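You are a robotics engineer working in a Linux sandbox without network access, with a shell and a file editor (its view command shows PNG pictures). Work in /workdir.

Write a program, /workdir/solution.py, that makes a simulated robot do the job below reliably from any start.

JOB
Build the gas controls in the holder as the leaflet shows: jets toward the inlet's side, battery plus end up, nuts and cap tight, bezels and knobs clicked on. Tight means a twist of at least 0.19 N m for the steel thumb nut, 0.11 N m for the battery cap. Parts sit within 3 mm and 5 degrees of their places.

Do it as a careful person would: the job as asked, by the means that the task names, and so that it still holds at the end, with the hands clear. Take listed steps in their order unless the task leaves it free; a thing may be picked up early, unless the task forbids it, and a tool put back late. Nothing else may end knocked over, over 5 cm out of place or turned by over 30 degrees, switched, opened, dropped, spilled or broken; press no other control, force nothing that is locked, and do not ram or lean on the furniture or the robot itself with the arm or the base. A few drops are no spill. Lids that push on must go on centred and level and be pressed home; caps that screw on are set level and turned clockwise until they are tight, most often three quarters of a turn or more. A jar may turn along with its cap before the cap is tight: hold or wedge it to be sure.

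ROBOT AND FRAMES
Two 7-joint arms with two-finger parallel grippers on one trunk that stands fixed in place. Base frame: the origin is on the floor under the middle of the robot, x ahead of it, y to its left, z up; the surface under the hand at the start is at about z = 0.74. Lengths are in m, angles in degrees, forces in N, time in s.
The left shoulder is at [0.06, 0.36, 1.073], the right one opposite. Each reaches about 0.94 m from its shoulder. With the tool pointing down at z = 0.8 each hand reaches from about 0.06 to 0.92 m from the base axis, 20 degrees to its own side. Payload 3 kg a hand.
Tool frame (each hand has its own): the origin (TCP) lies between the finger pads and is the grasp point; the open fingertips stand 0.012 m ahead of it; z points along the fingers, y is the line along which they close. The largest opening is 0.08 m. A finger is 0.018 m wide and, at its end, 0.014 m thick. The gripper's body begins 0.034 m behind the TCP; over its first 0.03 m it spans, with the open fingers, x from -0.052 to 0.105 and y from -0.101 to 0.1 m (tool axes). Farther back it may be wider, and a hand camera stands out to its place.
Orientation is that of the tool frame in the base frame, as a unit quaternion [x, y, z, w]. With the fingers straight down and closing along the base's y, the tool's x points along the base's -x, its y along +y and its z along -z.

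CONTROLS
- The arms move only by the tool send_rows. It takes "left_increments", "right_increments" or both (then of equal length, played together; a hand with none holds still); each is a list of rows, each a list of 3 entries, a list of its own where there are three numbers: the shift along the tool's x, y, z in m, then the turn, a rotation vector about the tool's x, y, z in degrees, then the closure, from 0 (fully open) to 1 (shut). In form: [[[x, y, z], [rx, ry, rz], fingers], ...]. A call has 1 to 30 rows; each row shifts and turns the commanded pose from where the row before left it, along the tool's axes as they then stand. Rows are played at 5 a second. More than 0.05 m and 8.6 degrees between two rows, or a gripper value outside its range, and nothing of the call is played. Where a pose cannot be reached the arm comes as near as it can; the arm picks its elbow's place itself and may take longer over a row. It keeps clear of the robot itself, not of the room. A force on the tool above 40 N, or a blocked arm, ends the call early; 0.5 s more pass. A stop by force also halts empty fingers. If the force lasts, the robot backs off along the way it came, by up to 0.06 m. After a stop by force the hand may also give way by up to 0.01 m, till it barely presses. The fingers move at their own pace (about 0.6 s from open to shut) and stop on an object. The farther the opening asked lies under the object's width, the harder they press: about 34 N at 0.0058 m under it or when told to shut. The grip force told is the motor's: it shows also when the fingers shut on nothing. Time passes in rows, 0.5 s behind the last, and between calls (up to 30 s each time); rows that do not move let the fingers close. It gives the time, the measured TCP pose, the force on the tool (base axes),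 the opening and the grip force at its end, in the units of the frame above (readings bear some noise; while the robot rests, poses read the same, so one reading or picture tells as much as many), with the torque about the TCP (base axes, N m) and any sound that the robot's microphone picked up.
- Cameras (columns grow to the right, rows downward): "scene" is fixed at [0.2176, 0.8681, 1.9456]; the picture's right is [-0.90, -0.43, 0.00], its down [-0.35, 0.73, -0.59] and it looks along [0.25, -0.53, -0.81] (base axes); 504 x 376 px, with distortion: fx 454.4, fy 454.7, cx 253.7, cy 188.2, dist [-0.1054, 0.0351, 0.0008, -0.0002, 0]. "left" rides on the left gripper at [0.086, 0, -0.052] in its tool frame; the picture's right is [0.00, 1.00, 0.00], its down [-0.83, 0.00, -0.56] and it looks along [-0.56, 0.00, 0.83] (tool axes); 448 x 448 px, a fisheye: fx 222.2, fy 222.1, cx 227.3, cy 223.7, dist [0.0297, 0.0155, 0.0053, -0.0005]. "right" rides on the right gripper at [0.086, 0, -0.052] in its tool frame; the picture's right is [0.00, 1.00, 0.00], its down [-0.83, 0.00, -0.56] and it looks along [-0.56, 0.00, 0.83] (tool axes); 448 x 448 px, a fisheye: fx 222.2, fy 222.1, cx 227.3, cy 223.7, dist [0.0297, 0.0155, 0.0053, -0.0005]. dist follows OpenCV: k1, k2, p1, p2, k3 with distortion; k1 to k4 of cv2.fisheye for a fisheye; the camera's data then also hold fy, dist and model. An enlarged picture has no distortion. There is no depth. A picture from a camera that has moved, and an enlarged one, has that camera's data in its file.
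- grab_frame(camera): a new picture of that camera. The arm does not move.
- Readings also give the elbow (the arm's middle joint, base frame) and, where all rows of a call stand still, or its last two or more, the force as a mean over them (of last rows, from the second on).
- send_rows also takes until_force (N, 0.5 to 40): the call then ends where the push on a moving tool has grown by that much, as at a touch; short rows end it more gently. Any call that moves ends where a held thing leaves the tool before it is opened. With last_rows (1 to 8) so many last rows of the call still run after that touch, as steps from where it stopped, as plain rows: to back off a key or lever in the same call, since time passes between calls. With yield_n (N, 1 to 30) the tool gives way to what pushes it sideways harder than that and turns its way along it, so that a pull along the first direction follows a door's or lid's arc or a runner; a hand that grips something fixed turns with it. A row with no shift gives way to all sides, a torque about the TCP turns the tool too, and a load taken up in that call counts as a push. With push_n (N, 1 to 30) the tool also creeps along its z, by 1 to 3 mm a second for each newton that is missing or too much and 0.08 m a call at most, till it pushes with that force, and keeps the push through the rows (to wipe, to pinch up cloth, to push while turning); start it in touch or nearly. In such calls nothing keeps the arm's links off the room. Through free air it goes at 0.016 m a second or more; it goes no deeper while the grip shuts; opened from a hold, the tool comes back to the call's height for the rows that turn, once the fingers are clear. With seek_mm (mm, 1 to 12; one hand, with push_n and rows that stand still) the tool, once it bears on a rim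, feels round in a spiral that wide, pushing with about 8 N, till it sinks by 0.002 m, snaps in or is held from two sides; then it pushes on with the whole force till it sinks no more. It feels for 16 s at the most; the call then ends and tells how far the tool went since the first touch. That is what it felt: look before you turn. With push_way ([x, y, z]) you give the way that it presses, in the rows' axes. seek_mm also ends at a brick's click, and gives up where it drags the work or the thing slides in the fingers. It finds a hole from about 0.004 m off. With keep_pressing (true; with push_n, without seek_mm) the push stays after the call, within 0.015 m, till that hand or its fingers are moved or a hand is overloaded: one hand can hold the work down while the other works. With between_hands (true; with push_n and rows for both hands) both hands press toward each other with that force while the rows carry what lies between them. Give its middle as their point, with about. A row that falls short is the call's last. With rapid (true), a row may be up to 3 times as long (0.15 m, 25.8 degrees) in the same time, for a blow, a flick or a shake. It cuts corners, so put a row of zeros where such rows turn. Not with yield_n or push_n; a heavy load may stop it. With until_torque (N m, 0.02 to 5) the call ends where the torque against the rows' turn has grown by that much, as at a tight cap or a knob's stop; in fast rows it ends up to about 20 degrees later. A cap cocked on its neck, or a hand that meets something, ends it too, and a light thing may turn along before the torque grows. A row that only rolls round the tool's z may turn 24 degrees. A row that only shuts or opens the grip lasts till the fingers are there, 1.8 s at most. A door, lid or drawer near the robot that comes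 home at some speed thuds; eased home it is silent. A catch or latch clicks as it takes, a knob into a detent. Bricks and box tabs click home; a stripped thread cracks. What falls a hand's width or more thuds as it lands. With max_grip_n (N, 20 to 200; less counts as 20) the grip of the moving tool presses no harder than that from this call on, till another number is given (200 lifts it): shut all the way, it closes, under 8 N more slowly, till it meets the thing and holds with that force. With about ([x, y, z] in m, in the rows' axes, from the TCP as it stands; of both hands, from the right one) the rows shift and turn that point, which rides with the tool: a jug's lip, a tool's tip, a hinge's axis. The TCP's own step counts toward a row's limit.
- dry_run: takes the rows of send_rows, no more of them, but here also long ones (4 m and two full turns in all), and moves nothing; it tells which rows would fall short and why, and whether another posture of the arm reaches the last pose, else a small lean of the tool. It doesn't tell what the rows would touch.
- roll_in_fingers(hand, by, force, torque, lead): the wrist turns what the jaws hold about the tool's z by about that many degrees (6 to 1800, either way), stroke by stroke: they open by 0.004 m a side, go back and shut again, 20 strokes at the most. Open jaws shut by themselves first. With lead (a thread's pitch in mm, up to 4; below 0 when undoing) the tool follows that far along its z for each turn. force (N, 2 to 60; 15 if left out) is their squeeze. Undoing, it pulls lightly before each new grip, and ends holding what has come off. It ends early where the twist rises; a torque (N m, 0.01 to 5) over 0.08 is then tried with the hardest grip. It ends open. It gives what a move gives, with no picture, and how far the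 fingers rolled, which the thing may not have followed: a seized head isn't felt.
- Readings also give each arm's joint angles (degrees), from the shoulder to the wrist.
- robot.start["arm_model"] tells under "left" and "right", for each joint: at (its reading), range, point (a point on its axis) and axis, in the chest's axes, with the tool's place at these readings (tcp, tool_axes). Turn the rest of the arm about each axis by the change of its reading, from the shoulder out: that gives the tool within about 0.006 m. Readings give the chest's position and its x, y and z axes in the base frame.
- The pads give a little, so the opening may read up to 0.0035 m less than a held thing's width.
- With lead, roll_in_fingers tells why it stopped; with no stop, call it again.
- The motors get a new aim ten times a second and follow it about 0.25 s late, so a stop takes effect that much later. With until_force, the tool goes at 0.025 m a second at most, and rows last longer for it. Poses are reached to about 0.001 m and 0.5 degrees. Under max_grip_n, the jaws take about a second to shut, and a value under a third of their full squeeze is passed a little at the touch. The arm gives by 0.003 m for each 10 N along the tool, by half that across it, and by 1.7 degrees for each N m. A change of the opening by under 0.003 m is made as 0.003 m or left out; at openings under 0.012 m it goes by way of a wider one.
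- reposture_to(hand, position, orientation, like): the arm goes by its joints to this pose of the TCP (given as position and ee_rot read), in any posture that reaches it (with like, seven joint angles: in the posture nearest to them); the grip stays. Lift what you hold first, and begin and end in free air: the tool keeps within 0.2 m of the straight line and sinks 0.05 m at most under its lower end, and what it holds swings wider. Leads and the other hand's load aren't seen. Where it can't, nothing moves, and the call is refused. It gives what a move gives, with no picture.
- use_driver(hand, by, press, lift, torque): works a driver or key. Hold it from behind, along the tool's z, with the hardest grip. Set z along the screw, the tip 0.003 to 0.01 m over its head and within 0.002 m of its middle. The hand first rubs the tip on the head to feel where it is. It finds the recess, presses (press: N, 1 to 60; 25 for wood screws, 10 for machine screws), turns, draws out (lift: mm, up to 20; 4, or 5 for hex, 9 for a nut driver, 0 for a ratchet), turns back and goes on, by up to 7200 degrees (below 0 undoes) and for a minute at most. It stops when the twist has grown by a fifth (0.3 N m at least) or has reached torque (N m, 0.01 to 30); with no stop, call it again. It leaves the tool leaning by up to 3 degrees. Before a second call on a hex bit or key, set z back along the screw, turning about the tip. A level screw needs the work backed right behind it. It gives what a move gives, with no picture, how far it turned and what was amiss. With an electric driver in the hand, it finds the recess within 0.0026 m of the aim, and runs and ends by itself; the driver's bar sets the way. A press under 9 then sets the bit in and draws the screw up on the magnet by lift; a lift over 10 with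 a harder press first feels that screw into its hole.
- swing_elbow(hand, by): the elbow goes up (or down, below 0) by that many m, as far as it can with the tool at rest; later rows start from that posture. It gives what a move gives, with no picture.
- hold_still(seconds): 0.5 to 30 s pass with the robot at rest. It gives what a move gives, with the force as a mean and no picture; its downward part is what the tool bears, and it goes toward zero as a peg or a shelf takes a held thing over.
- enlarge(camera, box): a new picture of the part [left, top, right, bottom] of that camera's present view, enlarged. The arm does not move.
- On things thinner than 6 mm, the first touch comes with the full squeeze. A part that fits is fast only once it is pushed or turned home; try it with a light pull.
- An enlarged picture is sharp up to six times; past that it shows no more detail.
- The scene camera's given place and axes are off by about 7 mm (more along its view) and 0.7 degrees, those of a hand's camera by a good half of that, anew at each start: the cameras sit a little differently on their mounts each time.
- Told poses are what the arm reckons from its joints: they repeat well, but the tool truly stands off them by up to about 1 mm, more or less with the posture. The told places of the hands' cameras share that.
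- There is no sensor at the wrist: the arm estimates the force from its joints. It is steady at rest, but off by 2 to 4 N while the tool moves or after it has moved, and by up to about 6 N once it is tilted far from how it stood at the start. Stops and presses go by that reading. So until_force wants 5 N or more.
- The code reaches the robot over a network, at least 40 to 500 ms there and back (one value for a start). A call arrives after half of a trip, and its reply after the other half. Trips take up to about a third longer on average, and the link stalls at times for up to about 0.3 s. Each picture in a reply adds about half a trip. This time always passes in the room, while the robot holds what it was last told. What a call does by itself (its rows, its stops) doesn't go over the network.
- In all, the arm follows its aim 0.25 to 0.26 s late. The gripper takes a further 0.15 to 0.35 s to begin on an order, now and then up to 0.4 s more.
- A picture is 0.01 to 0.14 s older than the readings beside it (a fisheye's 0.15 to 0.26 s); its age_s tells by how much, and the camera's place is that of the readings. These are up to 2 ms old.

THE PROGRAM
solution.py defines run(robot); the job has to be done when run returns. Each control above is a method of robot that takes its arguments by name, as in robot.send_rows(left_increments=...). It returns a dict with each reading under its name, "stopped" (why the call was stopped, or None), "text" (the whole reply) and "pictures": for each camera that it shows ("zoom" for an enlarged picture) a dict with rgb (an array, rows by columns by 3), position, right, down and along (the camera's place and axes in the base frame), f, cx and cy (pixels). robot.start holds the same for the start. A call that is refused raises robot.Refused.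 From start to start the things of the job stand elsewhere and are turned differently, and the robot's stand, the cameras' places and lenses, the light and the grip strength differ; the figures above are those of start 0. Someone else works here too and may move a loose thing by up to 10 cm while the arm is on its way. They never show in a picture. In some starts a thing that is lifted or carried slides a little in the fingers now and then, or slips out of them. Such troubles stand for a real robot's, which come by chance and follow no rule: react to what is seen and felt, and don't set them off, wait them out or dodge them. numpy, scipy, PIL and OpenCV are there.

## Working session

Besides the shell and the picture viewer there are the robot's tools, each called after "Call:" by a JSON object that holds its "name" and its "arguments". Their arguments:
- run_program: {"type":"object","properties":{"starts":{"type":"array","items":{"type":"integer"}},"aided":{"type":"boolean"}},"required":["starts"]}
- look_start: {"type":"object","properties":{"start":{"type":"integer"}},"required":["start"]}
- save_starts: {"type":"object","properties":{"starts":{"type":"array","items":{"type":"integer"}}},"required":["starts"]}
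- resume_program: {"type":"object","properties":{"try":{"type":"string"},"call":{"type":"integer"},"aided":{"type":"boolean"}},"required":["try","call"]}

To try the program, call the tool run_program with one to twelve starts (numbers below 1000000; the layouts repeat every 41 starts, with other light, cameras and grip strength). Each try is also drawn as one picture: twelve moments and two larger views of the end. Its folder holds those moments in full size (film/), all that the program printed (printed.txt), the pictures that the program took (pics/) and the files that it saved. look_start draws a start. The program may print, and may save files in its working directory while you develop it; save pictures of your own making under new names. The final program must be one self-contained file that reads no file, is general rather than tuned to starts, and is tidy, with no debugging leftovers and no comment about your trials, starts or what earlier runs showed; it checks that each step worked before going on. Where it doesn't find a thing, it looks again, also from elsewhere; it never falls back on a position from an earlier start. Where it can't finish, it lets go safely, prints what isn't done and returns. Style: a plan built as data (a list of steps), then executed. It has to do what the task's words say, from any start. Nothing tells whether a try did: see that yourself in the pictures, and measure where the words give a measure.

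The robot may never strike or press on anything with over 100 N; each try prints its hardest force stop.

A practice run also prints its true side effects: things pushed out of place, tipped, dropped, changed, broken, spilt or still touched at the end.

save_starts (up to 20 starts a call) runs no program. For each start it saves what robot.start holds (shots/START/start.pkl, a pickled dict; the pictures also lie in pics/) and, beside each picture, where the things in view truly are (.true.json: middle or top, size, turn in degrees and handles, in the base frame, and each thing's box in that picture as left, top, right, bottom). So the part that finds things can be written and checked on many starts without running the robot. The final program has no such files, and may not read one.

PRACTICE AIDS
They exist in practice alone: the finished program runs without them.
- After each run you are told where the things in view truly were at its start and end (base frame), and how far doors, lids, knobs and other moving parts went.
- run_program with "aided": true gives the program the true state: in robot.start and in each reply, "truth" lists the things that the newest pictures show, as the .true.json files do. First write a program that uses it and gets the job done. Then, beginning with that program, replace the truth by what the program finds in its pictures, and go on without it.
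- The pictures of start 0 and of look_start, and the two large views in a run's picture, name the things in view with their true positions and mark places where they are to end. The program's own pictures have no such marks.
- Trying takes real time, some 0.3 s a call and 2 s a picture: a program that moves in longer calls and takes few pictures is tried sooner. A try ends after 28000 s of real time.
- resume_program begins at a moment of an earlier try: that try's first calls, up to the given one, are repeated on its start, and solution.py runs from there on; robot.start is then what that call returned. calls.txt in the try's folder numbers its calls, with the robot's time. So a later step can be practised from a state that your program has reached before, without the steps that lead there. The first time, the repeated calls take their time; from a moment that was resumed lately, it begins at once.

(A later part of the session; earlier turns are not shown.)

```bash
cd /workdir; for s in 8 14 21 22 7 25; do echo == $s; grep -v -E "^(manifold|strip|valve|spacer|nut|battery|cap|bezel|knob|holder|leaflet) \[" runs/034_start$s/full.txt | cut -c1-200 | head -50; done
```

```text
== 8
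missing []
board with pegs [0.704  0.3225 0.7524] tilt 0 yaw -90
plain board [ 0.7034 -0.3482  0.7454] tilt 0 yaw -90
MARK 121 t 308
== 121 relocate bezel right cost 2.4 from [0.55  0.025 0.747] tilt 0 hold [ 0.  0. 14.] slant 0.0 yaw 45 lean 0 -> [0.55  0.025 0.754] yaw 45 lean 0
125 measure bezel [0.5491 0.0244 0.7465] tilt 0.2 sup 0.67 like 1.00 [-0.56 -0.74 -0.72] mm [ 0.15 -0.   -0.22] deg
129 grasp right err [-0.19 -0.01  0.11] mm [ 0.11  0.04 -0.08] deg
135 load gap 47.4 sup 0.66 d [0.37 0.15 0.02] [-0.2   0.03  5.75]
140 meet at [ 0.37 -0.41  0.09] F [1.5 1.4 2.4] T [ 0.   -0.07 -0.09] gap 0.08 []
149 load gap 47.2 sup 0.50 d [-0.08  0.33 -0.98] [ 0.25 -0.19  7.07]
157 measure bezel [0.4277 0.1167 0.747 ] tilt 179.5 sup 0.56 like 1.00 [-0.48 -0.15 -1.58] mm [-0.49  0.2  -0.09] deg
FLIP True
== 157 relocate bezel left cost 4.6 from [0.428 0.117 0.747] tilt 180 hold [ 0.   0.  -1.5] slant 180.0 yaw -30 lean 0 -> [0.428 0.117 0.756] yaw -30 lean 0
161 measure bezel [0.4278 0.1166 0.7471] tilt 179.5 sup 0.59 like 0.99 [ 0.01  0.01 -0.09] mm [-0.45  0.21  0.12] deg
165 grasp left err [ 0.7  -0.25 -0.01] mm [0.03 0.11 0.13] deg
169 load gap 47.0 sup 0.54 d [ 0.1   0.4  -0.07] [ 0.02 -0.27  1.92]
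174 meet at [-0.84 -0.4   0.21] F [-0.6 -3.2 -3.4] T [ 0.56 -0.4  -0.2 ] gap 0.08 []
181 load gap 47.3 sup 0.67 d [ 0.29  0.17 -0.4 ] [-0.04  0.05 -1.39]
189 measure bezel [0.4279 0.1179 0.7462] tilt 0.5 sup 0.67 like 1.00 [-0.25  1.31  0.83] mm [ 0.37 -0.26  0.03] deg
FLIP BACK True [0, 0, 0]
== 189 relocate nut right cost 2.0 from [ 0.645 -0.061  0.76 ] tilt 0 hold [ 0.  0. 15.] slant 0.0 yaw 32 lean 0 -> [ 0.428 -0.033  0.755] yaw 30 lean 0
193 measure nut [ 0.6444 -0.0618  0.7588] tilt 0.1 sup 0.75 like 0.93 [-0.71  0.04 -1.01] mm [-0.01 -0.11  0.01] deg
197 grasp right err [ 0.04 -0.12  0.15] mm [-0.03  0.11 -0.05] deg
201 load gap 23.8 sup 0.74 d [ 0.77  0.2  -0.26] [-0.19  0.29  8.13]
209 measure nut [ 0.4287 -0.0332  0.7466] tilt 0.7 sup 0.78 like 0.92 [ 0.43 -0.31 -0.93] mm [-0.26 -0.64  0.02] deg
MARK 209 t 508
== 209 fit manifold right cost 2.2 from [0.74  0.007 0.772] tilt 0 hold [ 0.   0.  16.5] slant 0 yaw 85 lean 0 -> [ 0.638 -0.013  0.782] yaw 90 lean 0
217 aim [ 0.18 -0.02  0.29] mm [ 0.    0.   -0.06] deg sup 0.56
221 measure manifold [0.7391 0.0063 0.773 ] tilt 0.4 sup 0.58 like 0.96 [ 0.97 -0.78  0.7 ] mm [-0.34  0.09  0.11] deg
225 grasp right err [-0.12 -0.17 -0.47] mm [ 0.08 -0.08 -0.17] deg
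230 load gap 19.9 sup 0.71 d [ 0.11 -0.04  0.26] [-0.54  0.07  0.08]
234 load gap 19.9 sup 0.78 d [-0.22  0.03 -0.04] [ 0.08  0.04 -0.01]
238 entry at [ 0.5   0.18 17.9 ] F [ 0.3 -1.  -2.4] T [ 0.   -0.01 -0.05] gap 0.0199 []
239 press at [0.1  0.28 0.4 ] F [ 1.  -0.3 -2.4] T [-0.02  0.11  0.17] gap 0.0199 ['stop 16 (right hand): fo']
245 measure manifold [ 0.6507 -0.0132  0.8003] tilt 0.4 sup 0.69 like 0.98 [-0.28  0.64  0.1 ] mm [ 0.39  0.11 -0.08] deg
MARK 245 t 582
245 placed manifold [-0.27  0.5   0.25] mm [ 0.    0.   -0.08] deg
MARK 245 t 582
== 14
missing []
board with pegs [0.6076 0.2853 0.7536] tilt 0 yaw -100
plain board [ 0.6518 -0.383   0.7466] tilt 0 yaw -90
MARK 127 t 357
== 127 relocate bezel right cost 2.6 from [ 0.519 -0.419  0.746] tilt 0 hold [ 0.   0.  16.5] slant 0.0 yaw -0 lean 0 -> [ 0.519 -0.419  0.756] yaw -0 lean 0
132 measure bezel [ 0.5197 -0.4178  0.7469] tilt 0.4 sup 0.62 like 1.00 [0.65 1.49 0.62] mm [-0.15 -0.41  0.83] deg
136 grasp right err [ 0.5  -0.45 -0.13] mm [-0.11 -0.11 -0.24] deg
142 load gap 47.0 sup 0.63 d [ 0.03  0.38 -0.57] [-0.    0.15  0.28]
147 meet at [0.33 0.44 0.15] F [3.4 1.9 2.5] T [ 0.29 -0.08 -0.17] gap 0.0799 []
154 load gap 46.6 sup 0.51 d [0.06 0.18 2.17] [-0.01 -0.52 -0.46]
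162 measure bezel [0.3782 0.0375 0.7474] tilt 179.6 sup 0.61 like 1.00 [-0.62  0.31 -0.81] mm [-0.43  0.13 -0.28] deg
FLIP True
== 162 relocate bezel left cost 3.9 from [0.378 0.037 0.747] tilt 180 hold [0.  0.  0.5] slant 180.0 yaw -45 lean 0 -> [0.378 0.037 0.754] yaw -45 lean 0
166 measure bezel [0.3782 0.0374 0.7473] tilt 179.5 sup 0.61 like 1.00 [-0.01 -0.02  0.19] mm [-0.44  0.12 -0.14] deg
170 grasp left err [-0.75  0.04  0.87] mm [ 0.21 -0.09  0.18] deg
EXPERIMENT TROUBLE it slipped out of the left hand
Traceback (most recent call last):
  File "solution.py", line 2494, in run
    try: experiment(b, robot)
         ~~~~~~~~~~^^^^^^^^^^
  File "solution.py", line 2433, in experiment
    if t.tilt > 135: print('FLIP BACK', b.relocate(t), [round(t.tilt) for t in b.spares(BEZEL)])
                                        ~~~~~~~~~~^^^
  File "solution.py", line 1875, in relocate
    if self.turn_over(thing):
       ~~~~~~~~~~~~~~^^^^^^^
  File "solution.py", line 1907, in turn_over
    self.travel(giver, meeting(giver, 0))
    ~~~~~~~~~~~^^^^^^^^^^^^^^^^^^^^^^^^^^
  File "solution.py", line 1578, in travel
    arm.move(*plan_route(arm, goal, self.others(arm.held and arm.held.thing)))
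    ~~~~~~~~^^^^^^^^^^^^^^^^^^^^^^^^^^^^^^^^^^^^^^^^^^^^^^^^^^^^^^^^^^^^^^^^^^
  File "solution.py", line 1065, in move
    raise Trouble(f"it slipped out of the {self.hand} hand")
<run_path>.Trouble: it slipped out of the left hand
== 179 relocate nut left cost 2.1 from [ 0.583 -0.03   0.76 ] tilt 0 hold [ 0.  0. 15.] slant 0.0 yaw -41 lean 0 -> [ 0.379 -0.142  0.755] yaw -60 lean 0
183 measure nut [ 0.5825 -0.0305  0.7591] tilt 0.4 sup 0.71 like 0.96 [ 0.11  0.05 -0.86] mm [0.4  0.13 0.67] deg
187 grasp left err [ 0.09 -0.    0.11] mm [-0.    0.   -0.37] deg
191 load gap 24.1 sup 0.80 d [ 0.78  0.08 -1.04] [-0.    0.18 -0.04]
199 measure nut [ 0.3791 -0.1421  0.7476] tilt 0.2 sup 0.79 like 0.92 [-0.1  -0.15  0.15] mm [-0.11 -0.14 -0.  ] deg
MARK 199 t 508
== 199 fit manifold left cost 1.9 from [ 0.704 -0.052  0.774] tilt 0 hold [ 0.   0.  16.5] slant 0 yaw -90 lean 0 -> [ 0.589 -0.062  0.784] yaw -90 lean 0
207 aim [ 1.27  0.47 -0.12] mm [ 0.    0.   -0.07] deg sup 0.58
211 measure manifold [ 0.7045 -0.0523  0.7741] tilt 0.2 sup 0.67 like 0.98 [-0.19 -0.03  0.51] mm [-0.23  0.04  0.16] deg
215 grasp left err [-0.23 -0.51 -0.02] mm [ 0.08  0.24 -0.26] deg
219 load gap 20.0 sup 0.67 d [0.1  0.13 0.41] [ 0.2  -0.29  0.13]
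222 load gap 19.8 sup 0.83 d [0.11 0.05 4.85] [ 0.21 -0.1  -0.11]
226 entry at [-0.21  0.24 16.93] F [ 2.4  0.7 -3.1] T [-0.01  0.13  0.15] gap 0.0198 []
227 press at [0.49 0.04 0.23] F [ 0.3  1.2 -1.2] T [ 0.19 -0.02  0.27] gap 0.0198 ['stop 15 (left hand): for']
233 measure manifold [ 0.6015 -0.0635  0.8009] tilt 0.2 sup 0.75 like 1.00 [0.19 0.1  0.04] mm [-0.17  0.01  0.  ] deg
== 21
missing []
board with pegs [0.6027 0.4204 0.7534] tilt 0 yaw -91
plain board [ 0.6051 -0.2474  0.7464] tilt 0 yaw -90
MARK 130 t 363
== 130 relocate manifold left cost 2.2 from [0.622 0.113 0.773] tilt 0 hold [-160.    0.   42.] slant 50.0 yaw -6 lean 50 -> [0.601 0.276 0.774] yaw -6 lean 5
135 measure manifold [0.6212 0.1121 0.7731] tilt 2.5 sup 0.50 like 1.00 [ 0.63 -2.45  0.23] mm [-2.52  0.17 -0.24] deg
139 grasp left err [-0.31  0.49 -0.67] mm [-0.16  0.14  0.44] deg
topple None
147 top manifold [-29.  44.  31.] tilt 78 sup 0.49 like 0.96 True cl -0.7
== 154 relocate manifold left cost 5.2 from [0.583 0.117 0.77 ] tilt 78 hold [-160.    0.   42.] slant 70.0 yaw -6 lean 8 -> [0.606 0.275 0.788] yaw -6 lean 42
158 measure manifold [0.5836 0.1165 0.768 ] tilt 77.1 sup 0.47 like 0.98 [ 0.12 -2.67 -0.77] mm [-0.81  0.36 -0.13] deg
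162 grasp left err [0.15 0.05 0.04] mm [ 0.18 -0.04 -0.13] deg
164 rolled at [17.96 -1.84 27.04] F [ 1.4  0.  -0.4] T [ 0.04  0.12 -0.23] gap 0.0057 []
165 down at [17.26 -1.34 24.14] F [ 1.1 -0.3  0.6] T [ 0.    0.12 -0.17] gap 0.0057 ['stop 5 (left hand): forc']
171 top manifold [-25.  84.  37.] tilt 0 sup 0.64 like 0.95 True cl 1.9
MARK 180 t 536
== 180 relocate cap right cost 1.8 from [ 0.485 -0.072  0.753] tilt 0 hold [ 0.   0.  17.5] slant 0.0 yaw -1 lean 0 -> [ 0.36  -0.023  0.757] yaw 60 lean 0
188 measure cap [ 0.4848 -0.0727  0.7527] tilt 0.1 sup 0.80 like 0.99 [-0.21 -0.2  -0.09] mm [ 0.1   0.08 -0.02] deg
192 grasp right err [-0.3  -0.59  0.21] mm [-0.23  0.23  0.05] deg
196 load gap 29.6 sup 0.73 d [-0.   -0.04 -0.28] [ 0.07 -0.9   2.12]
204 measure cap [ 0.3603 -0.0227  0.753 ] tilt 0.9 sup 0.69 like 0.99 [ 0.1  -0.7   0.09] mm [-0.87 -0.08 -5.58] deg
MARK 204 t 607
== 204 relocate bezel right cost 4.2 from [ 0.527 -0.     0.759] tilt 0 hold [ 0.   0.  16.5] slant 0.0 yaw 32 lean 0 -> [0.36  0.097 0.756] yaw 60 lean 0
208 measure bezel [ 0.5268 -0.0006  0.7588] tilt 0.6 sup 0.65 like 0.93 [ 0.14 -0.07 -0.22] mm [ 0.27  0.58 -1.63] deg
212 grasp right err [-0.27 -0.35  0.23] mm [-0.05 -0.25  0.47] deg
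216 load gap 46.7 sup 0.70 d [ 0.51 -0.06 -0.36] [0.25 0.22 6.15]
224 measure bezel [0.3605 0.0981 0.7475] tilt 0.2 sup 0.66 like 1.00 [-0.67  0.84  0.5 ] mm [-0.07  0.2  -0.77] deg
MARK 224 t 682
== 224 fit manifold right cost 1.3 from [0.623 0.113 0.776] tilt 0 hold [ 0.  0. 14.] slant 0 yaw 85 lean 0 -> [0.54  0.088 0.781] yaw 90 lean 0
228 measure manifold [0.6249 0.1143 0.7737] tilt 0.3 sup 0.64 like 0.98 [-1.43  1.59 -2.55] mm [0.26 0.1  0.1 ] deg
232 grasp right err [ 0.04  0.57 -0.33] mm [ 0.32 -0.18  0.31] deg
237 load gap 19.8 sup 0.80 d [-0.03 -0.17 -0.34] [-0.09  0.12 -0.04]
241 load gap 19.8 sup 0.83 d [0.08 0.11 0.01] [ 0.1  -0.02  0.08]
245 entry at [ 0.24  0.34 17.63] F [-4.8  0.6 -1.7] T [-0.07 -0.35  0.07] gap 0.0198 []
246 press at [-0.16 -0.36  5.73] F [-2.6 -1.  -3.2] T [-0.12 -0.03  0.22] gap 0.0198 ['stop 12 (right hand): fo']
247 seek True at [-0.16 -1.36  0.43] F [-1.5  0.5 -0.7] T [-0.42 -0.13  0.14] gap 0.0198 ['the right tool went sinc', 'stop 5 (right hand): it ']
253 measure manifold [0.5517 0.0868 0.801 ] tilt 0.4 sup 0.73 like 1.00 [0.84 0.22 0.11] mm [0.42 0.05 0.01] deg
MARK 253 t 736
253 placed manifold [0.84 0.08 0.18] mm [0.   0.   0.02] deg
MARK 253 t 736
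== 22
missing []
board with pegs [0.4662 0.2572 0.7524] tilt 0 yaw -64
plain board [ 0.5944 -0.3958  0.7454] tilt 0 yaw -94
MARK 119 t 315
== 119 relocate manifold left cost 1.7 from [ 0.65  -0.059  0.772] tilt 0 hold [-160.    0.   54.] slant -35.0 yaw -179 lean 35 -> [0.6  0.1  0.78] yaw -179 lean 20
125 measure manifold [ 0.6494 -0.0584  0.7736] tilt 0.4 sup 0.51 like 0.97 [-0.55 -0.56  1.05] mm [ 0.44 -0.   -0.04] deg
129 grasp left err [-0.24 -0.84 -0.17] mm [-0.02  0.2   0.19] deg
topple None
140 top manifold [-4. 63. 26.] tilt 84 sup 0.62 like 0.98 True cl -1.3
== 155 relocate manifold right cost 5.9 from [ 0.602 -0.059  0.765] tilt 84 hold [160.    3.   42.3] slant 80.0 yaw -0 lean 4 -> [ 0.612 -0.219  0.787] yaw -0 lean 52
159 measure manifold [ 0.6027 -0.0591  0.7637] tilt 84.4 sup 0.58 like 1.00 [-0.17 -0.82 -0.29] mm [-0.09  0.02 -0.07] deg
163 grasp right err [-0.44  0.25  0.2 ] mm [-0.37 -0.1   0.31] deg
165 rolled at [17.86 -0.55 29.13] F [-0.1 -0.2 -1.3] T [ 0.17 -0.27 -0.1 ] gap 0.0054 []
166 down at [18.16 -0.05 27.43] F [-0.2 -0.6  1.2] T [ 0.21 -0.35  0.01] gap 0.0054 ['stop 4 (right hand): for']
172 top manifold [ -4. 104.  35.] tilt 0 sup 0.67 like 0.96 True cl -0.8
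MARK 183 t 506
== 183 relocate knob left cost 1.0 from [ 0.512 -0.126  0.765] tilt 0 hold [ 0.  0. 18.] slant 0.0 yaw -55 lean 0 -> [ 0.361 -0.203  0.758] yaw -60 lean 0
189 measure knob [ 0.5113 -0.1256  0.7654] tilt 0.3 sup 0.62 like 0.99 [-0.79  0.16  0.28] mm [-0.18 -0.28  0.35] deg
193 grasp left err [ 0.57  0.6  -0.4 ] mm [ 0.35 -0.31 -0.36] deg
197 load gap 36.5 sup 0.60 d [-0.02 -0.1  -0.26] [-0.02 -0.22  0.72]
205 measure knob [ 0.3617 -0.2037  0.7531] tilt 0.3 sup 0.70 like 0.98 [ 0.84 -0.66 -0.62] mm [-0.25 -0.21  0.85] deg
MARK 205 t 579
== 205 relocate valve right cost 1.0 from [ 0.549 -0.032  0.791] tilt 0 hold [ 0.8  0.  42. ] slant 0.0 yaw 60 lean 0 -> [0.365 0.047 0.796] yaw 60 lean 0
212 measure valve [ 0.5493 -0.032   0.7898] tilt 0.1 sup 0.60 like 0.93 [-0.57 -0.24 -1.37] mm [0.1  0.   0.42] deg
216 grasp right err [-0.2  -0.11  0.33] mm [-0.14 -0.21  0.19] deg
220 load gap 6.1 sup 0.62 d [0.09 0.18 0.08] [-0.05 -0.42  0.17]
228 measure valve [0.3606 0.037  0.7774] tilt 0.2 sup 0.60 like 0.94 [-0.49 -0.89 -0.92] mm [ 0.17  0.16 -0.18] deg
MARK 228 t 625
== 228 fit manifold left cost 1.9 from [ 0.644 -0.059  0.774] tilt 0 hold [ 0.   0.  16.5] slant 0 yaw -91 lean 0 -> [ 0.54  -0.064  0.782] yaw -90 lean 0
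238 aim [ 0.08 -0.89  1.26] mm [ 0.    0.   -0.05] deg sup 0.58
242 measure manifold [ 0.6433 -0.0587  0.774 ] tilt 0.2 sup 0.68 like 1.00 [-0.74 -0.54  0.37] mm [ 0.19  0.04 -0.03] deg
246 grasp left err [-0.29 -0.58  0.53] mm [ 0.32 -0.    0.09] deg
250 load gap 19.8 sup 0.77 d [-0.2  -0.12 -0.03] [-0.24 -0.1  -0.13]
253 load gap 19.8 sup 0.76 d [-0.06  0.06  0.08] [ 0.05 -0.01 -0.02]
257 entry at [-0.    0.31 17.29] F [-0.1 -0.8 -3.1] T [-0.02  0.02  0.02] gap 0.0198 []
258 press at [-0.2  -0.09 -0.21] F [ 0.3  0.8 -1.7] T [-0.37 -0.01  0.29] gap 0.0198 ['stop 15 (left hand): for']
264 measure manifold [ 0.5511 -0.0637  0.8007] tilt 0.1 sup 0.73 like 1.00 [ 0.09  0.27 -0.41] mm [ 0.06  0.05 -0.02] deg
MARK 264 t 683
264 placed manifold [ 0.11  0.25 -0.45] mm [ 0.    0.   -0.02] deg
MARK 264 t 683
== 7
missing []
board with pegs [0.6042 0.4731 0.7533] tilt 0 yaw -90
plain board [ 0.6019 -0.1836  0.7463] tilt 0 yaw -88
MARK 153 t 395
== 153 relocate manifold left cost 1.3 from [0.628 0.174 0.773] tilt 0 hold [160.   0.  54.] slant 30.0 yaw 4 lean 30 -> [0.591 0.011 0.781] yaw 4 lean 25
158 measure manifold [0.6293 0.1738 0.7739] tilt 5.3 sup 0.50 like 0.97 [ 0.45 -2.1   1.88] mm [-5.26  0.26  0.42] deg
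162 grasp left err [ 0.32 -0.47 -0.3 ] mm [-0.02  0.15 -0.16] deg
topple None
170 top manifold [-34.  47.  29.] tilt 80 sup 0.57 like 0.93 True cl 0.3
== 177 relocate manifold left cost 5.6 from [0.585 0.171 0.768] tilt 80 hold [160.   0.  42.] slant 70.0 yaw 5 lean 10 -> [0.605 0.012 0.786] yaw 5 lean 42
181 measure manifold [0.5844 0.1704 0.7688] tilt 79.2 sup 0.54 like 1.00 [ 0.93 -0.04  0.36] mm [-0.57 -0.07  0.06] deg
185 grasp left err [-0.53 -0.52 -0.09] mm [-0.29  0.22  0.52] deg
187 rolled at [16.65  1.23 28.18] F [2.7 0.1 0.2] T [-0.23  0.34 -0.18] gap 0.0058 []
188 down at [17.45  1.23 25.18] F [2.9 0.2 2.4] T [-0.37  0.23 -0.18] gap 0.0058 ['stop 5 (left hand): forc']
194 top manifold [-37.  84.  36.] tilt 0 sup 0.68 like 0.95 True cl 1.3
MARK 201 t 526
== 201 relocate spacer right cost 0.0 from [0.53  0.209 0.77 ] tilt 0 hold [ 0.  0. 25.] slant 0.0 yaw 47 lean 0 -> [0.358 0.177 0.765] yaw 60 lean 0
209 measure spacer [0.5286 0.2082 0.7698] tilt 0.4 sup 0.78 like 0.89 [-1.48 -0.37 -0.59] mm [-0.2   0.3  -0.17] deg
213 grasp right err [-0.12  0.12  0.38] mm [-0.2   0.16  0.09] deg
215 TROUBLE ['advance', '<genexpr>', 'relocate', 'take', 'move']
manifold: it slipped out of the right hand
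== 225 relocate spacer left cost 0.1 from [0.529 0.208 0.771] tilt 0 hold [ 0.  0. 25.] slant 0.0 yaw -15 lean 0 -> [ 0.358 -0.003  0.765] yaw -60 lean 0
229 measure spacer [0.5287 0.2074 0.77  ] tilt 0.1 sup 0.76 like 0.90 [ 0.08 -0.53 -1.41] mm [0.01 0.13 0.01] deg
233 grasp left err [0.79 0.5  0.13] mm [0.37 0.18 0.22] deg
237 load gap 14.4 sup 0.71 d [ 0.83 -0.14 -0.34] [-0.03 -0.5   1.11]
245 measure spacer [ 0.3573 -0.0015  0.7579] tilt 0.2 sup 0.74 like 0.86 [-1.28  0.34 -0.06] mm [0.19 0.06 1.17] deg
MARK 245 t 669
== 245 relocate bezel right cost 2.7 from [0.522 0.099 0.76 ] tilt 0 hold [ 0.   0.  16.5] slant 0.0 yaw 45 lean 0 -> [0.358 0.177 0.756] yaw 60 lean 0
251 measure bezel [0.5205 0.0978 0.7589] tilt 0.5 sup 0.65 like 0.91 [-1.24 -0.93 -0.83] mm [ 0.46 -0.13  0.53] deg
255 grasp right err [-0.73  0.36 -0.6 ] mm [ 0.26 -0.02  0.17] deg
259 load gap 46.4 sup 0.69 d [-0.43 -0.01 -0.3 ] [-0.01 -0.09 -0.78]
267 measure bezel [0.3588 0.1774 0.7469] tilt 0.7 sup 0.65 like 0.99 [ 0.98 -0.12 -0.14] mm [ 0.63 -0.22 -0.47] deg
MARK 267 t 714
== 267 fit manifold right cost 1.4 from [0.622 0.175 0.775] tilt 0 hold [ 0.  0. 14.] slant 0 yaw 95 lean 0 -> [0.538 0.138 0.781] yaw 90 lean 0
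275 aim [ 0.04  0.39 -0.21] mm [ 0.    0.   -0.05] deg sup 0.59
279 measure manifold [0.621  0.1743 0.7737] tilt 0.0 sup 0.64 like 0.97 [ 0.5  -0.65 -1.77] mm [0.01 0.02 0.07] deg
283 grasp right err [ 0.49 -0.51  0.3 ] mm [-0.02  0.32  0.12] deg
288 load gap 19.8 sup 0.86 d [-0.87  0.01  0.1 ] [ 0.2  -0.27 -0.1 ]
292 load gap 19.8 sup 0.89 d [-0.12  0.14 -0.21] [0.57 0.01 0.01]
296 entry at [-0.04  0.14 17.41] F [ 1.8 -0.5 -2.9] T [ 0.16  0.24 -0.04] gap 0.0198 []
297 press at [-0.24  0.04  0.61] F [ 0.9  0.  -1. ] T [-0.18  0.06  0.26] gap 0.0198 ['stop 15 (right hand): fo']
303 measure manifold [0.5501 0.1375 0.8008] tilt 0.3 sup 0.77 like 1.00 [-0.01  0.04  0.24] mm [ 0.3  -0.03 -0.08] deg
MARK 303 t 776
303 placed manifold [-0.02 -0.06  0.24] mm [ 0.   -0.   -0.08] deg
MARK 303 t 776
== 25
missing []
board with pegs [0.6874 0.3294 0.7534] tilt 0 yaw -83
plain board [ 0.754  -0.3469  0.7464] tilt 0 yaw -90
MARK 119 t 311
== 119 relocate manifold right cost 4.3 from [ 0.791 -0.013  0.773] tilt 0 hold [160.    0.   59.5] slant -15.0 yaw 177 lean 15 -> [ 0.73  -0.17   0.784] yaw 177 lean 40
125 measure manifold [ 0.7905 -0.0125  0.7739] tilt 0.4 sup 0.57 like 1.00 [-0.18 -0.67  0.56] mm [-0.34  0.11  0.25] deg
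129 grasp right err [-0.09 -0.28  0.56] mm [-0.03  0.05 -0.06] deg
topple None
140 top manifold [-3. 53. 25.] tilt 82 sup 0.54 like 0.95 True cl -2.1
== 147 relocate spacer right cost 0.6 from [0.683 0.038 0.771] tilt 0 hold [ 0.  0. 25.] slant 0.0 yaw 33 lean 0 -> [ 0.479 -0.032  0.765] yaw 30 lean 0
151 measure spacer [0.682  0.0387 0.77  ] tilt 0.3 sup 0.77 like 0.92 [-1.48  0.36 -0.59] mm [0.02 0.27 0.25] deg
155 grasp right err [-0.34 -0.42 -0.05] mm [ 0.03 -0.11 -0.1 ] deg
159 load gap 14.7 sup 0.63 d [0.56 0.18 0.05] [ 0.2  -0.04  0.41]
167 measure spacer [ 0.4793 -0.0314  0.7576] tilt 0.3 sup 0.78 like 0.87 [ 0.38  0.47 -0.38] mm [-0.17  0.19  0.  ] deg
MARK 167 t 472
171 top manifold [-3. 53. 27.] tilt 83 sup 0.56 like 0.95 True cl -0.6
176 TROUBLE ['advance']
manifold: no way to take a manifold was found
MARK 176 t 539
180 top manifold [-3. 53. 27.] tilt 83 sup 0.56 like 0.96 True cl -0.6
187 TROUBLE ['advance']
manifold: no way to take a manifold was found
MARK 187 t 618
191 top manifold [-3. 53. 27.] tilt 83 sup 0.55 like 0.93 True cl -0.7
198 TROUBLE ['advance']
manifold: no way to take a manifold was found
MARK 198 t 684
202 top manifold [-3. 53. 27.] tilt 83 sup 0.56 like 0.96 True cl -0.8
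209 TROUBLE ['advance']
manifold: no way to take a manifold was found
MARK 209 t 736
213 top manifold [-3. 53. 27.] tilt 83 sup 0.54 like 0.96 True cl -0.5
219 TROUBLE ['advance']
manifold: no way to take a manifold was found
MARK 219 t 790
223 top manifold [-3. 53. 27.] tilt 83 sup 0.54 like 0.93 True cl -1.0
228 TROUBLE ['advance']
manifold: no way to take a manifold was found
MARK 228 t 852
232 top manifold [-3. 53. 27.] tilt 83 sup 0.55 like 0.94 True cl -0.5
239 TROUBLE ['advance']
manifold: no way to take a manifold was found
MARK 239 t 914
243 top manifold [-3. 53. 27.] tilt 83 sup 0.55 like 0.94 True cl -0.9
250 TROUBLE ['advance']
Traceback (most recent call last):
  File "solution.py", line 2480, in g
    try: return f(*a)
                ~^^^^
  File "solution.py", line 2107, in advance
```

```bash
cd /workdir && cat src/70_skills.py src/80_build.py
```

```text
# ---------------------------------------------------------------- handling loose things

class Handler(Bench):
    """Takes loose things, carries them and puts them down."""

    def __init__(self, robot):
        super().__init__(robot)
        self.tried = Counter()

    def views_from(self, arm, stops, point, half):
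        views = []
        for stop in stops:
            self.travel(arm, stop)
            views.append(arm.look(point, half))
        return views

    def measure(self, arm, thing, tool, leaving=False):
        """Set a thing's pose right, on the way to the tool's pose or from it. Tells whether it was there."""
        point, others = thing.middle if thing.kind in SMALL_PARTS else tool[:3, 3], self.others(thing)
        stops = viewpoints(arm, tool, point, self.things)
        views = self.views_from(arm, stops[::-1] if leaving else stops, point, min(thing.shape.radius + 0.012, 0.13))
        match = judge(thing.kind, refit(thing.shape, thing.at, views, blockers=others, widest=5)[0], views, others, WIDTHS[-1:])
        trace("measure", thing, match, views)
        still_there = fit(thing.shape, match.thing.at, views[-1:], WIDTHS[-1:], SHIFTS, others)[1] > 0.14
        found = still_there and match.support > 0.3 and match.support + match.likeness > 0.85
        if found:
            at = levelled(match.thing, views, others).at
            shows_spin = thing.kind.keyed and (thing.kind is not KNOB or thing.tilt < 60)
            thing.at = at if shows_spin else pose(at[:3, 3], (swing(thing.at[:3, 2], at[:3, 2]) @ thing.at)[:3, :3])
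            thing.seen = True
        return found

    def lose(self, thing):
        """Take a thing off the list, and look for it round the place where it was."""
        self.things.remove(thing)
        spot, fell = thing.middle * (1, 1, 0) + TABLE * UP, thing.corners[:, 2].max() > TABLE + thing.shape.high[2] + 6 * MM
        with suppress(Trouble):
            if thing.kind in SMALL_PARTS or (fell or thing.tilt > 10) and self.find_fallen(thing.kind, spot):
                self.scan(spot, 0.17, 0.014)
        self.search([thing.kind], rounds=1)

    def grip(self, arm, hold):
        """Find a thing exactly, and shut the jaws on it."""
        thing, planned = hold.thing, hold.thing.at @ hold.tool
        arm.opening = hold.opening
        with arm.working_at(planned):
            found = self.measure(arm, thing, planned)
        if not found:
            self.lose(thing)
            raise Trouble(f"the {thing.kind.name} is not where it was")
        tool = thing.at @ hold.tool
        if (distance(tool, planned) > 8 * MM or angle_apart(tool, planned) > 15 or not arm.reaches([tool])[0]
                or clearance(hand_points(tool, hold.opening), self.others(thing)) < 0.2 * MM):
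            arm.mishaps.append(planned)
            raise Trouble(f"the {thing.kind.name} has to be taken another way")
        try:
            arm.home_in(tool, tool[:3, 2])
        except Blocked:
            arm.mishaps.append(tool)
            self.let_go(arm, hold.opening)
            raise
        hold.tool = hold.tool @ pose(apply(inverse(tool), arm.measured[:3, 3]) * (1, 0, 1))
        trace("grasp", arm, tool)
        arm.set_opening(0.0)
        if not hold.fits(arm.gap):
            arm.mishaps.append(tool)
            self.let_go(arm, hold.opening)
            raise Trouble(f"the {thing.kind.name} was not gripped")
        thing.seen = False
        return tool

    def take(self, arm, hold):
        tool = self.grip(arm, hold)
        arm.held = hold
        arm.move(shift(0, 0, 0.006) @ tool, shift(0, 0, 0.04) @ tool, step=0.006)
        if hold.thing.kind not in SMALL_PARTS:
            self.look_at_load(arm)

    def look_at_load(self, arm):
        """Find how the held thing sits in the fingers, in case it has slid or sags."""
        hold, small = arm.held, arm.held.thing.kind in SMALL_PARTS
        shape, expected = hold.thing.shape, hold.carried(arm.measured)
        if small:
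            views = [arm.look(expected.middle, shape.radius + 0.008)]
        else:
            points = apply(expected.at, [(hold.tool[0, 3] + x, 0, 0.02) for x in (-0.13, -0.05, 0.045)])
            views = [arm.look(point, 0.05) for point in points if arm.faces(point)]
        tool = views[0].tool
        expected = hold.carried(tool)
        at, support = refit(shape, expected.at, views, (0, 1, 2, 4, 5) if small else EVERY_WAY, axes=tool[:3, :3], widest=8)
        trace("load", arm, views, at, support)
        if support < 0.35 or not hold.fits(arm.gap):
            raise Trouble(f"the {hold.thing.kind.name} is not in the fingers as it was")
        seen = Thing(hold.thing.kind, at)
        moved, ray = seen.middle - expected.middle, unit(expected.middle - views[0].eye)
        across = moved - ray * (moved @ ray)
        if small and np.linalg.norm(across) < 1.5 * MM and abs(moved @ ray) < 6 * MM and angle_between(at[:3, 2], expected.at[:3, 2]) < 3:
            # One picture tells little of a small part's distance and tilt, so it only counts across the line of sight.
            at = pose(across) @ expected.at @ turn("z", heading((inverse(expected.at) @ at)[:3, 0]) * seen.kind.keyed)
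        hold.tool = inverse(at) @ tool

    def let_go(self, arm, opening):
        arm.held = None
        arm.set_opening(min(opening, OPEN))
        arm.move(arm.aim @ shift(0, 0, -BACK_OFF), step=0.012)

    def put_down(self, arm, at, rest):
        """Lower the held thing to a pose and let it go, so that it comes to rest at another."""
        hold = arm.held
        self.travel(arm, shift(0, 0, 0.03) @ at @ hold.as_taken)
        with suppress(Trouble):
            self.look_at_load(arm)
            self.travel(arm, shift(0, 0, 0.012) @ at @ hold.tool)
        arm.press(hold.carried(arm.aim).middle[2] - Thing(hold.thing.kind, at).middle[2] + 0.006, 6)
        tool, hold.thing.at = arm.aim, rest
        self.let_go(arm, hold.width + 0.01)
        if not self.measure(arm, hold.thing, tool, leaving=True):
            self.lose(hold.thing)

    def relocate(self, thing, useful=lambda moved: True, depth=0):
        """Make one move toward having a thing upright at a free spot where it is useful. Tells whether one was found."""
        others = self.others(thing)

        def can_turn(most):
            return lambda moved: can_set(self.arms, moved, 90 * (moved.tilt > 135), others, most)

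        goals = [(0, useful)] if thing.tilt < 135 else [(90, can_turn(1.5)), (90, can_turn(3))]
        goals += [(None, can_turn(1.5)), (None, can_turn(3))] * (thing.tilt > 60)
        if thing.kind is BEZEL and thing.tilt > 135:
            goals = [(None, lambda moved: True)]
            if self.turn_over(thing):
                return True
        for tilt, wanted in sorted(goals, key=lambda goal: self.tried[thing, goal[0]]):
            transfer = plan_setting_down(self.arms, thing, tilt, self.holder.at, others, wanted)
            if transfer:
                trace("relocate", transfer)
                self.tried[thing, tilt] += 1
                body = transfer.hold.carried(transfer.tool)
                self.take(transfer.arm, transfer.hold)
                with transfer.arm.working_at(transfer.tool):
                    self.put_down(transfer.arm, body.at, settled(body).at)
                return True
        if thing.kind in SMALL_PARTS and thing.tilt > 135 and self.turn_over(thing):
            return True
        for tilt, wanted in goals * (depth < 2):
            transfer = plan_setting_down(self.arms, thing, tilt, self.holder.at, others, wanted, self.fixed())
            if transfer and any(self.relocate(other, depth=depth + 1) for other in crowders(transfer, others)):
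                return True
        return depth == 0 and thing.kind in SMALL_PARTS and self.drag_clear(thing)

    def turn_over(self, thing):
        """Set a part that is upside down upright by passing it from hand to hand. Tells whether that could be tried."""
        others = self.others(thing)
        first = plan_taking(self.arms, thing, 180, others)
        rests = [Thing(thing.kind, pose(spot)) for _, spot in free_spots(self.arms, thing, self.holder.at, others)]
        takers = [arm for arm in self.arms if first and arm is not first.arm]
        second = next(filter(None, (plan_taking(takers, rest, 0, others) for rest in rests)), None)
        if not second:
            return False
        giver, taker, rest = first.arm, second.arm, second.hold.thing.at
        trace("relocate", first)
        self.take(giver, first.hold)
        self.travel(giver, meeting(giver, 0))
        self.look_at_load(giver)
        camera_up = meeting(taker, 90 * np.sign(taker.kinematics.shoulder[1]))
        tool = pose((first.hold.carried(giver.measured).at @ second.hold.tool)[:3, 3], camera_up[:3, :3])
        taker.opening = OPEN
        taker.move(*plan_route(taker, tool @ shift(0, 0, -2 * BACK_OFF), others))
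        with suppress(Blocked):
            taker.home_in(tool, tool[:3, 2])
            trace("say", taker, "meet", tool)
            taker.set_opening(0.0)
        if not second.hold.fits(taker.gap):
            self.let_go(taker, OPEN)
            raise Trouble(f"the {thing.kind.name} was not passed over")
        thing.at, second.hold.thing, taker.held = rest, thing, second.hold
        self.let_go(giver, OPEN)
        self.put_down(taker, rest, rest)
        return True

    def roll_upright(self, bar):
        """Make one move toward having a fallen manifold stand again. Tells whether one was found."""
        transfer = plan_rolling(self.arms, bar, self.others(bar))
        if not transfer:
            transfer = plan_rolling(self.arms, bar, self.fixed())
            return bool(transfer) and any(self.relocate(other) for other in crowders(transfer, self.others(bar)))
        trace("relocate", transfer)
        arm, by = transfer.arm, angle_apart(bar.at @ transfer.hold.tool, transfer.tool)
        tool = self.grip(arm, transfer.hold)
        if not arm.follow([rolling(bar, angle) @ tool for angle in np.linspace(0, by, 28)]):
            trace("say", arm, "rolled", tool)
            arm.press(0.04, 6)
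        trace("say", arm, "down", tool)
        self.let_go(arm, 0.02)
        self.lose(bar)
        return True

    def drag(self, thing, spots, ways):
        """Slide a thing along one of the ways, with shut fingertips on one of the spots. Tells whether that could be tried."""
        arms = sorted(self.arms, key=lambda arm: np.linalg.norm(spots[0] - arm.kinematics.shoulder))
        plan = ways and plan_dragging(arms, thing, spots, ways, self.others(thing))
        if not plan:
            return False
        (arm, tool, way), expected = plan, thing.middle
        trace("pull", thing.kind.name, tool[:3, 3], angle_between(tool[:3, 2], -UP), way)
        with arm.working_at(tool):
            arm.opening = OPEN / 2
            if self.measure(arm, thing, tool) and np.linalg.norm(thing.middle - expected) < 5 * MM:
                arm.set_opening(0.0)
                arm.home_in(tool, tool[:3, 2])
                arm.press(0.014, 6)
                arm.bear_down([pose(way * share) @ arm.aim for share in np.linspace(0, 1, 15)], 10)
                trace("say", arm, "pulled", tool)
                thing.at, thing.seen = pose(way) @ thing.at, False
                arm.move(shift(0, 0, 0.04) @ arm.aim, step=0.01)
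        self.lose(thing)
        return True

    def drag_clear(self, part):
        """Slide a small part that can't be taken to where it has more room. Tells whether that could be tried."""
        skin, ways = part.skin, ways_out(self.nearest_arm(part.middle), part, self.others(part))
        near = skin[np.linalg.norm((skin - part.middle)[:, :2], axis=1) < 0.014]
        on_table = skin[:, 2].min() < TABLE + 0.017 and len(near)
        return bool(on_table) and self.drag(part, [np.append(part.middle[:2], near[:, 2].max())], ways)

    def pull_nearer(self, strip):
        """Make one move toward having the strip nearer to the robot. Tells whether one was found."""
        way, near_side = np.array((-PULL, 0, 0)), -np.sign(strip.at[0, 1])
        spots = apply(strip.at, np.array([(x, 23 * near_side, 20.6) for x in (160, 70, 0, -70, -160)]) * MM)
        swept = np.vstack([strip.skin + way * share for share in np.linspace(0, 1, 4)])
        swept = swept[swept[:, 2] > TABLE + 8 * MM]
        gaps = {thing: clearance(swept, [thing], 0.06) for thing in self.others(strip) if thing.loose}
        if min(gaps.values(), default=1.0) > 6 * MM and self.drag(strip, spots, [way]):
            return True
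        return any(self.relocate(thing) for thing in sorted(gaps, key=gaps.get) if gaps[thing] < 0.05)

    def fixed(self):
        return [thing for thing in self.things if not thing.loose]

    def empty_hands(self):
        """After trouble: put back what a hand still holds, and look for what it has lost."""
        for arm in [arm for arm in self.arms if arm.held]:
            hold = arm.held
            arm.set_opening(0.0)
            if hold.fits(arm.gap):
                self.put_down(arm, hold.thing.at, hold.thing.at)
            else:
                hold.thing.at, arm.held = hold.carried(arm.measured).at, None
                self.lose(hold.thing)

    def withdraw(self):
        """Put down whatever is still held, and take both hands clear of the table."""
        with suppress(Trouble):
            self.empty_hands()
        for arm in self.arms:
            with suppress(Trouble):
                if arm.held:
                    arm.press(headroom(arm, arm.aim) + 0.005, 6, 4 * MM)
                    self.let_go(arm, arm.held.width + 0.01)
                arm.opening = OPEN
                self.travel(arm, arm.rest)


def trace(*_):
    pass


# ---------------------------------------------------------------- building

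@dataclass(frozen=True)
class Thread:
    """The twist to tighten with (N m), the lead to follow (mm), and about how far it turns till it is tight (degrees)."""
    torque: float
    lead: float
    turn: float


@dataclass(frozen=True)
class Step:
    """A part goes to a place (mm) on an earlier one.

    Heights are in mm above that place: the part may first meet something at entry, is in once it is under slack,
    and the hand needs room down to let_go. marks are the points to look at when aiming. A part that isn't keyed goes in
    with the tool turned by one of the spins.
    """
    name: str
    kind: Kind
    on: str
    place: tuple
    entry: float
    marks: tuple = ((0, 0, 0),)
    slack: float = 4.0
    let_go: float = 0.0
    thread: Thread = None
    clicks: bool = False
    spins: tuple = (0, 180)
    slants: tuple = (0,)


class Builder(Handler):
    """Carries out steps."""

    def __init__(self, robot):
        super().__init__(robot)
        self.built, self.step = {}, PLAN[0]

    def target(self, step):
        return self.built.get(step.on, self.holder).at @ pose(np.array(step.place) * MM)

    def spares(self, kind):
        return [thing for thing in self.things if thing.loose and thing.kind is kind]

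    def carry_out(self, step):
        """Work at a step till it is done, its part is not to be found, or the tries are used up. Tells whether it is done."""
        self.step = step
        for _ in range(TRIES):
            try:
                self.empty_hands()
                if not self.spares(step.kind):
                    self.search([step.kind])
                if not self.spares(step.kind):
                    print(f"{step.name}: no {step.kind.name} was found")
                    return False
                self.advance(step)
            except Trouble as trouble:
                print(f"{step.name}: {trouble}")
            if step.name in self.built:
                return True
            trace("mark", self)
        return False

    def advance(self, step):
        """Fit the step's part, or else make one move that brings that nearer."""
        spares, target = self.spares(step.kind), self.target(step)
        for thing in spares:
            if self.sits(step, thing):
                return self.finish(step, thing) if thing.seen else self.lose(thing)
        if step.kind is MANIFOLD and spares[0].tilt > 45 and self.roll_upright(spares[0]):
            return
        if step.kind in (MANIFOLD, STRIP) and any(self.relocate(thing) for thing in self.shut_in_later(step)):
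            return

        def fittings(thing, things):
            return filter(None, (plan_fitting(arm, thing, step, target, things) for arm in self.arms))

        best = min((transfer for thing in spares for transfer in fittings(thing, self.others(thing))),
                   key=lambda transfer: transfer.cost, default=None)
        for thing in self.others(best and best.hold.thing):
            if thing.loose and lies_under(thing, Thing(step.kind, target)) and self.relocate(thing):
                return
        if best:
            return self.fit_in(step, best)
        spares.sort(key=lambda thing: thing.tilt)
        for thing in spares:
            for transfer in fittings(thing, self.fixed()):
                if any(self.relocate(other) for other in crowders(transfer, self.others(thing))):
                    return
        if step.kind is STRIP and spares[0].at[0, 3] > 0.76 and self.pull_nearer(spares[0]):
            return
        if not any(self.relocate(thing, lambda moved: any(fittings(moved, self.others(thing)))) for thing in spares):
            for thing in spares:
                self.lose(thing)
            raise Trouble(f"no way to take a {step.kind.name} was found")

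    def shut_in_later(self, step):
        """The small parts near the holder that the work from this step on would leave no room to take."""
        future, in_the_way = {"holder": self.holder, **self.built}, {}
        for later in PLAN[PLAN.index(step):]:
            in_the_way[later.kind] = self.fixed() + list(future.values())
            future[later.name] = Thing(later.kind, future[later.on].at @ pose(np.array(later.place) * MM))
        for thing in [thing for kind in SMALL_PARTS for thing in self.spares(kind) if kind in in_the_way]:
            if HOLDER.shape.depth(apply(inverse(self.holder.at), thing.corners)).min() < 0.08:
                if not can_set(self.arms, thing, None if thing.tilt > 60 else 0, in_the_way[thing.kind]):
                    yield thing

    def aim_at(self, arm, step, tool):
        """Measure, with the hand that is to work there, the part that carries the step's part."""
        base, views = self.built.get(step.on, self.holder), []
        for mark in step.marks:
            point = apply(self.target(step), np.array(mark) * MM)
            stops = islice(vantages(arm, point, 0.19, self.things), 2) if mark[0] else viewpoints(arm, tool, point, self.things)
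            views += self.views_from(arm, stops, point, 0.03)
        free, others = (0, 1, 2, 5) if len(step.marks) > 1 else SHIFTS, self.others(base)
        level, _ = refit(base.shape, base.at, views, (0, 1), others, widest=5)
        at, support = max(refit(base.shape, base.at, views, free, others), fit(base.shape, level, views, WIDTHS[-4:], free, others),
                          key=lambda found: found[1])
        trace("aim", step, base, at, support, views, self)
        if support < 0.25:
            self.scan(point * (1, 1, 0) + TABLE * UP, 0.12)
            raise Trouble(f"its place on the {base.kind.name} is not seen")
        base.at = at

    def fit_in(self, step, transfer):
        arm, hold, thing = transfer.arm, transfer.hold, transfer.hold.thing
        trace("fit", step, transfer)
        spin = inverse(self.target(step)) @ transfer.tool @ inverse(hold.tool)
        if not lies_under(thing, Thing(step.kind, self.target(step))):
            with arm.working_at(transfer.tool):
                self.aim_at(arm, step, shift(0, 0, min(step.entry, 15) * MM) @ transfer.tool)
        self.take(arm, hold)
        seat = self.target(step) @ spin
        arm.sounds = ""
        with arm.working_at(transfer.tool):
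            if not any(self.insert(arm, step, seat) for _ in range(2)):
                raise Blocked("it does not go in")
        if step.thread:
            self.screw(arm, step.thread, seat)
            self.count_in(step, thing)
        thing.at = seat
        self.let_go(arm, hold.width + 0.01)
        if step.clicks and self.press_home(arm, thing):
            self.count_in(step, thing)
        elif not step.thread and not self.measure(arm, thing, seat @ hold.tool, leaving=True):
            self.lose(thing)

    def sits(self, step, thing):
        """Whether a part that needs no screwing lies in its place, if not yet clicked home."""
        seat = Thing(thing.kind, self.target(step))
        off = thing.middle - seat.middle
        off[2] -= np.clip(off[2], 0, step.slack * MM * step.clicks)
        turned = angle_apart(thing.at, seat.at) if thing.kind.keyed else thing.tilt
        return not step.thread and np.linalg.norm(off) < 3 * MM and turned < 6

    def finish(self, step, thing):
        """Count a part that sits in its place as built in, once it is pressed home if it clicks."""
        seat = Thing(thing.kind, self.target(step))
        trace("placed", step, seat.at, thing)
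        thing.at = pose(thing.middle - seat.middle) @ seat.at
        if step.clicks:
            arm = self.nearest_arm(thing.middle)
            overs = [pose(thing.middle + 0.06 * UP) @ turn("z", yaw) @ DOWN for yaw in (0, 90, -90)]
            self.travel(arm, min(overs, key=lambda tool: hand_cost(arm, shift(0, 0, -0.035) @ tool, 0.015, self.others(thing))))
            self.press_home(arm, thing)
        self.count_in(step, thing)

    def count_in(self, step, thing):
        thing.loose = False
        self.built[step.name] = thing

    def lose(self, thing):
        """A part that is lost near its place may have fallen into it, so look there first."""
        step, others = self.step, self.others(thing)
        seat = Thing(step.kind, self.target(step))
        if thing.kind is step.kind and np.linalg.norm((thing.middle - seat.middle)[:2]) < 0.03:
            arm = self.nearest_arm(seat.middle)
            arm.opening = OPEN
            stops = islice(vantages(arm, seat.middle, 0.17, self.things), 2)
            views = self.views_from(arm, stops, seat.middle, min(seat.shape.radius + 0.015, 0.13))
            fits = [refit(seat.shape, shift(0, 0, height * MM) @ seat.at, views, blockers=others, widest=5)[0]
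                    for height in {0, min(step.slack, 6), min(step.entry, 12)}]
            match = max((judge(step.kind, at, views, others, WIDTHS[-2:]) for at in fits), key=lambda m: m.support + m.likeness)
            trace("measure", thing, match, views)
            if match.support + match.likeness > 1.25:
                thing.at, thing.seen = match.thing.at, True
                return
        super().lose(thing)

    def insert(self, arm, step, seat):
        """Lower the held part into its place, feeling for the hole if it stops on the rim. Tells whether it went in."""
        hold = arm.held

        def height():
            return (hold.carried(arm.measured).at[2, 3] - seat[2, 3]) / MM

        hovers = [shift(0, 0, (step.entry + above) * MM) @ seat @ hold.tool for above in range(26, 60, 4)]
        hover = next((tool for tool in hovers if room_along(arm, [tool], self.others(hold.thing)) > 0.01), hovers[-1])
        self.travel(arm, hover)
        self.look_at_load(arm)
        arm.home_in(shift(0, 0, (step.entry + 1.5) * MM) @ seat @ hold.tool, -UP)
        trace("say", arm, "entry", seat @ hold.tool)
        arm.press((height() + 5) * MM, 7)
        trace("say", arm, "press", seat @ hold.tool)
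        felt = height() > step.slack and hold.fits(arm.gap) and arm.seek()
        trace("say", arm, f"seek {felt}", seat @ hold.tool) if "since" in arm.reply["text"] else None
        aside = np.linalg.norm((hold.carried(arm.measured).at - seat)[:2, 3])
        if height() < step.slack + 1.5 * felt and aside < 6 * MM and hold.fits(arm.gap):
            return True
        arm.move(pose(UP * (hover - arm.aim)[2, 3]) @ arm.aim, step=4 * MM)
        return False

    def screw(self, arm, thread, seat):
        """Turn the held part till it is tight, also under a new grip. If it doesn't catch the thread, take it off again."""
        start, turned, tight = arm.aim, 0.0, 0
        grips = [pose((*start[:2, 3], seat[2, 3] + 14.5 * MM), start[:3, :3]) @ turn("z", by) for by in (0, 180)]
        grip = max(grips, key=arm.kinematics.room_to_screw)
        while tight < 2 and turned < 2 * thread.turn:
            arm.command("roll_in_fingers", by=900, force=60, torque=thread.torque, lead=thread.lead)
            trace("say", arm, "roll", seat, 80)
            tight = tight + 1 if "torque asked for" in (arm.reply["stopped"] or "") else 0
            turned += max(arm.reply.get("fingers rolled", 0.0), 50.0)
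            if arm.gap < arm.held.width:
                break
            arm.opening = arm.held.width + 0.009
            arm.move(shift(0, 0, max(thread.turn - turned, 0) / 360 * thread.lead * MM) @ grip)
        if tight == 2 and turned > 0.7 * thread.turn:
            return
        for _ in range(4):
            arm.command("roll_in_fingers", by=-1440, force=30, lead=-thread.lead)
            trace("say", arm, "undo", None, 80)
            if arm.reply["stopped"]:
                break
        arm.set_opening(0.0)
        arm.follow([shift(0, 0, height) @ arm.aim for height in np.arange(0.004, 0.03, 0.004)])
        arm.move(shift(0, 0, 0.03) @ start)
        raise Trouble("it does not screw on")

    def press_home(self, arm, thing):
        """Press on a part with the fingertips, harder each time, till it snaps. Tells whether it did."""
        top = apply(thing.at, (0, 0, thing.shape.high[2]))
        tool = upright(pose(top + 0.012 * UP, arm.aim[:3, :3]))
        arm.set_opening(0.015)
        arm.home_in(shift(0, 0, 0.007) @ tool, -UP)
        for force in (20, 28, 35):
            if "snap" not in arm.sounds:
                arm.press(0.022, force, MM)
                trace("say", arm, f"p{force}", tool)
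        arm.move(shift(0, 0, 0.035) @ tool, step=0.012)
        return "snap" in arm.sounds


TRIES = 16
SLANTS = (-20, -10, 0, 10, 20)
ENDS = ((-160, 0, 15), (160, 0, 15))
PLAN = [
    Step("manifold", MANIFOLD, "holder", (0, 0, 27.4), entry=16, marks=ENDS, slants=SLANTS),
    *[Step(f"valve {n}", VALVE, "manifold", (x, 0, 20), entry=14) for n, x in enumerate(PORTS, 1)],
    *[Step(f"spacer {n}", SPACER, "manifold", (x, 0, 20), entry=48, marks=((0, 0, 30),), spins=(0, 90, 180, 270))
      for n, x in enumerate(STUDS, 1)],
    Step("strip", STRIP, "manifold", (0, 0, 37.9), entry=12.5, marks=ENDS, slants=SLANTS),
    *[Step(f"nut {n}", NUT, "manifold", (x, 0, 58.5), entry=10, marks=((0, 0, 5),), slack=8.3, thread=Thread(0.26, 1.0, 2160))
      for n, x in enumerate(STUDS, 1)],
    Step("battery", BATTERY, "strip", (TUBE, 0, 5.2), entry=40, marks=((0, 0, 32),), slack=16, let_go=12),
    Step("cap", CAP, "strip", (TUBE, 0, 37.2), entry=9, slack=5.5, thread=Thread(0.2, 1.5, 700)),
    *[Step(f"bezel {n}", BEZEL, "strip", (x, 0, 16.1), entry=5, marks=((0, 0, 5),), slack=2.8, let_go=2, clicks=True)
      for n, x in enumerate(PORTS, 1)],
    *[Step(f"knob {n}", KNOB, f"valve {n}", (0, 0, 49.5), entry=13.5, marks=((0, 0, 6),), slack=6, let_go=1.5, clicks=True)
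      for n in (1, 2, 3)],
]


def run(robot):
    builder = Builder(robot)
    if any(builder.survey() for _ in range(3)):
        for step in PLAN:
            if not builder.carry_out(step):
                break
    builder.withdraw()
    undone = [step.name for step in PLAN if step.name not in builder.built]
    print("Not done: " + ", ".join(undone) if undone else "The gas controls are built.")
```

```bash
cd /workdir && rm -rf dev/src_034 && cp -r src dev/src_034 && DROP=0.12 SEED=3 ./mkgo
```

```text
2509 solution.py
```

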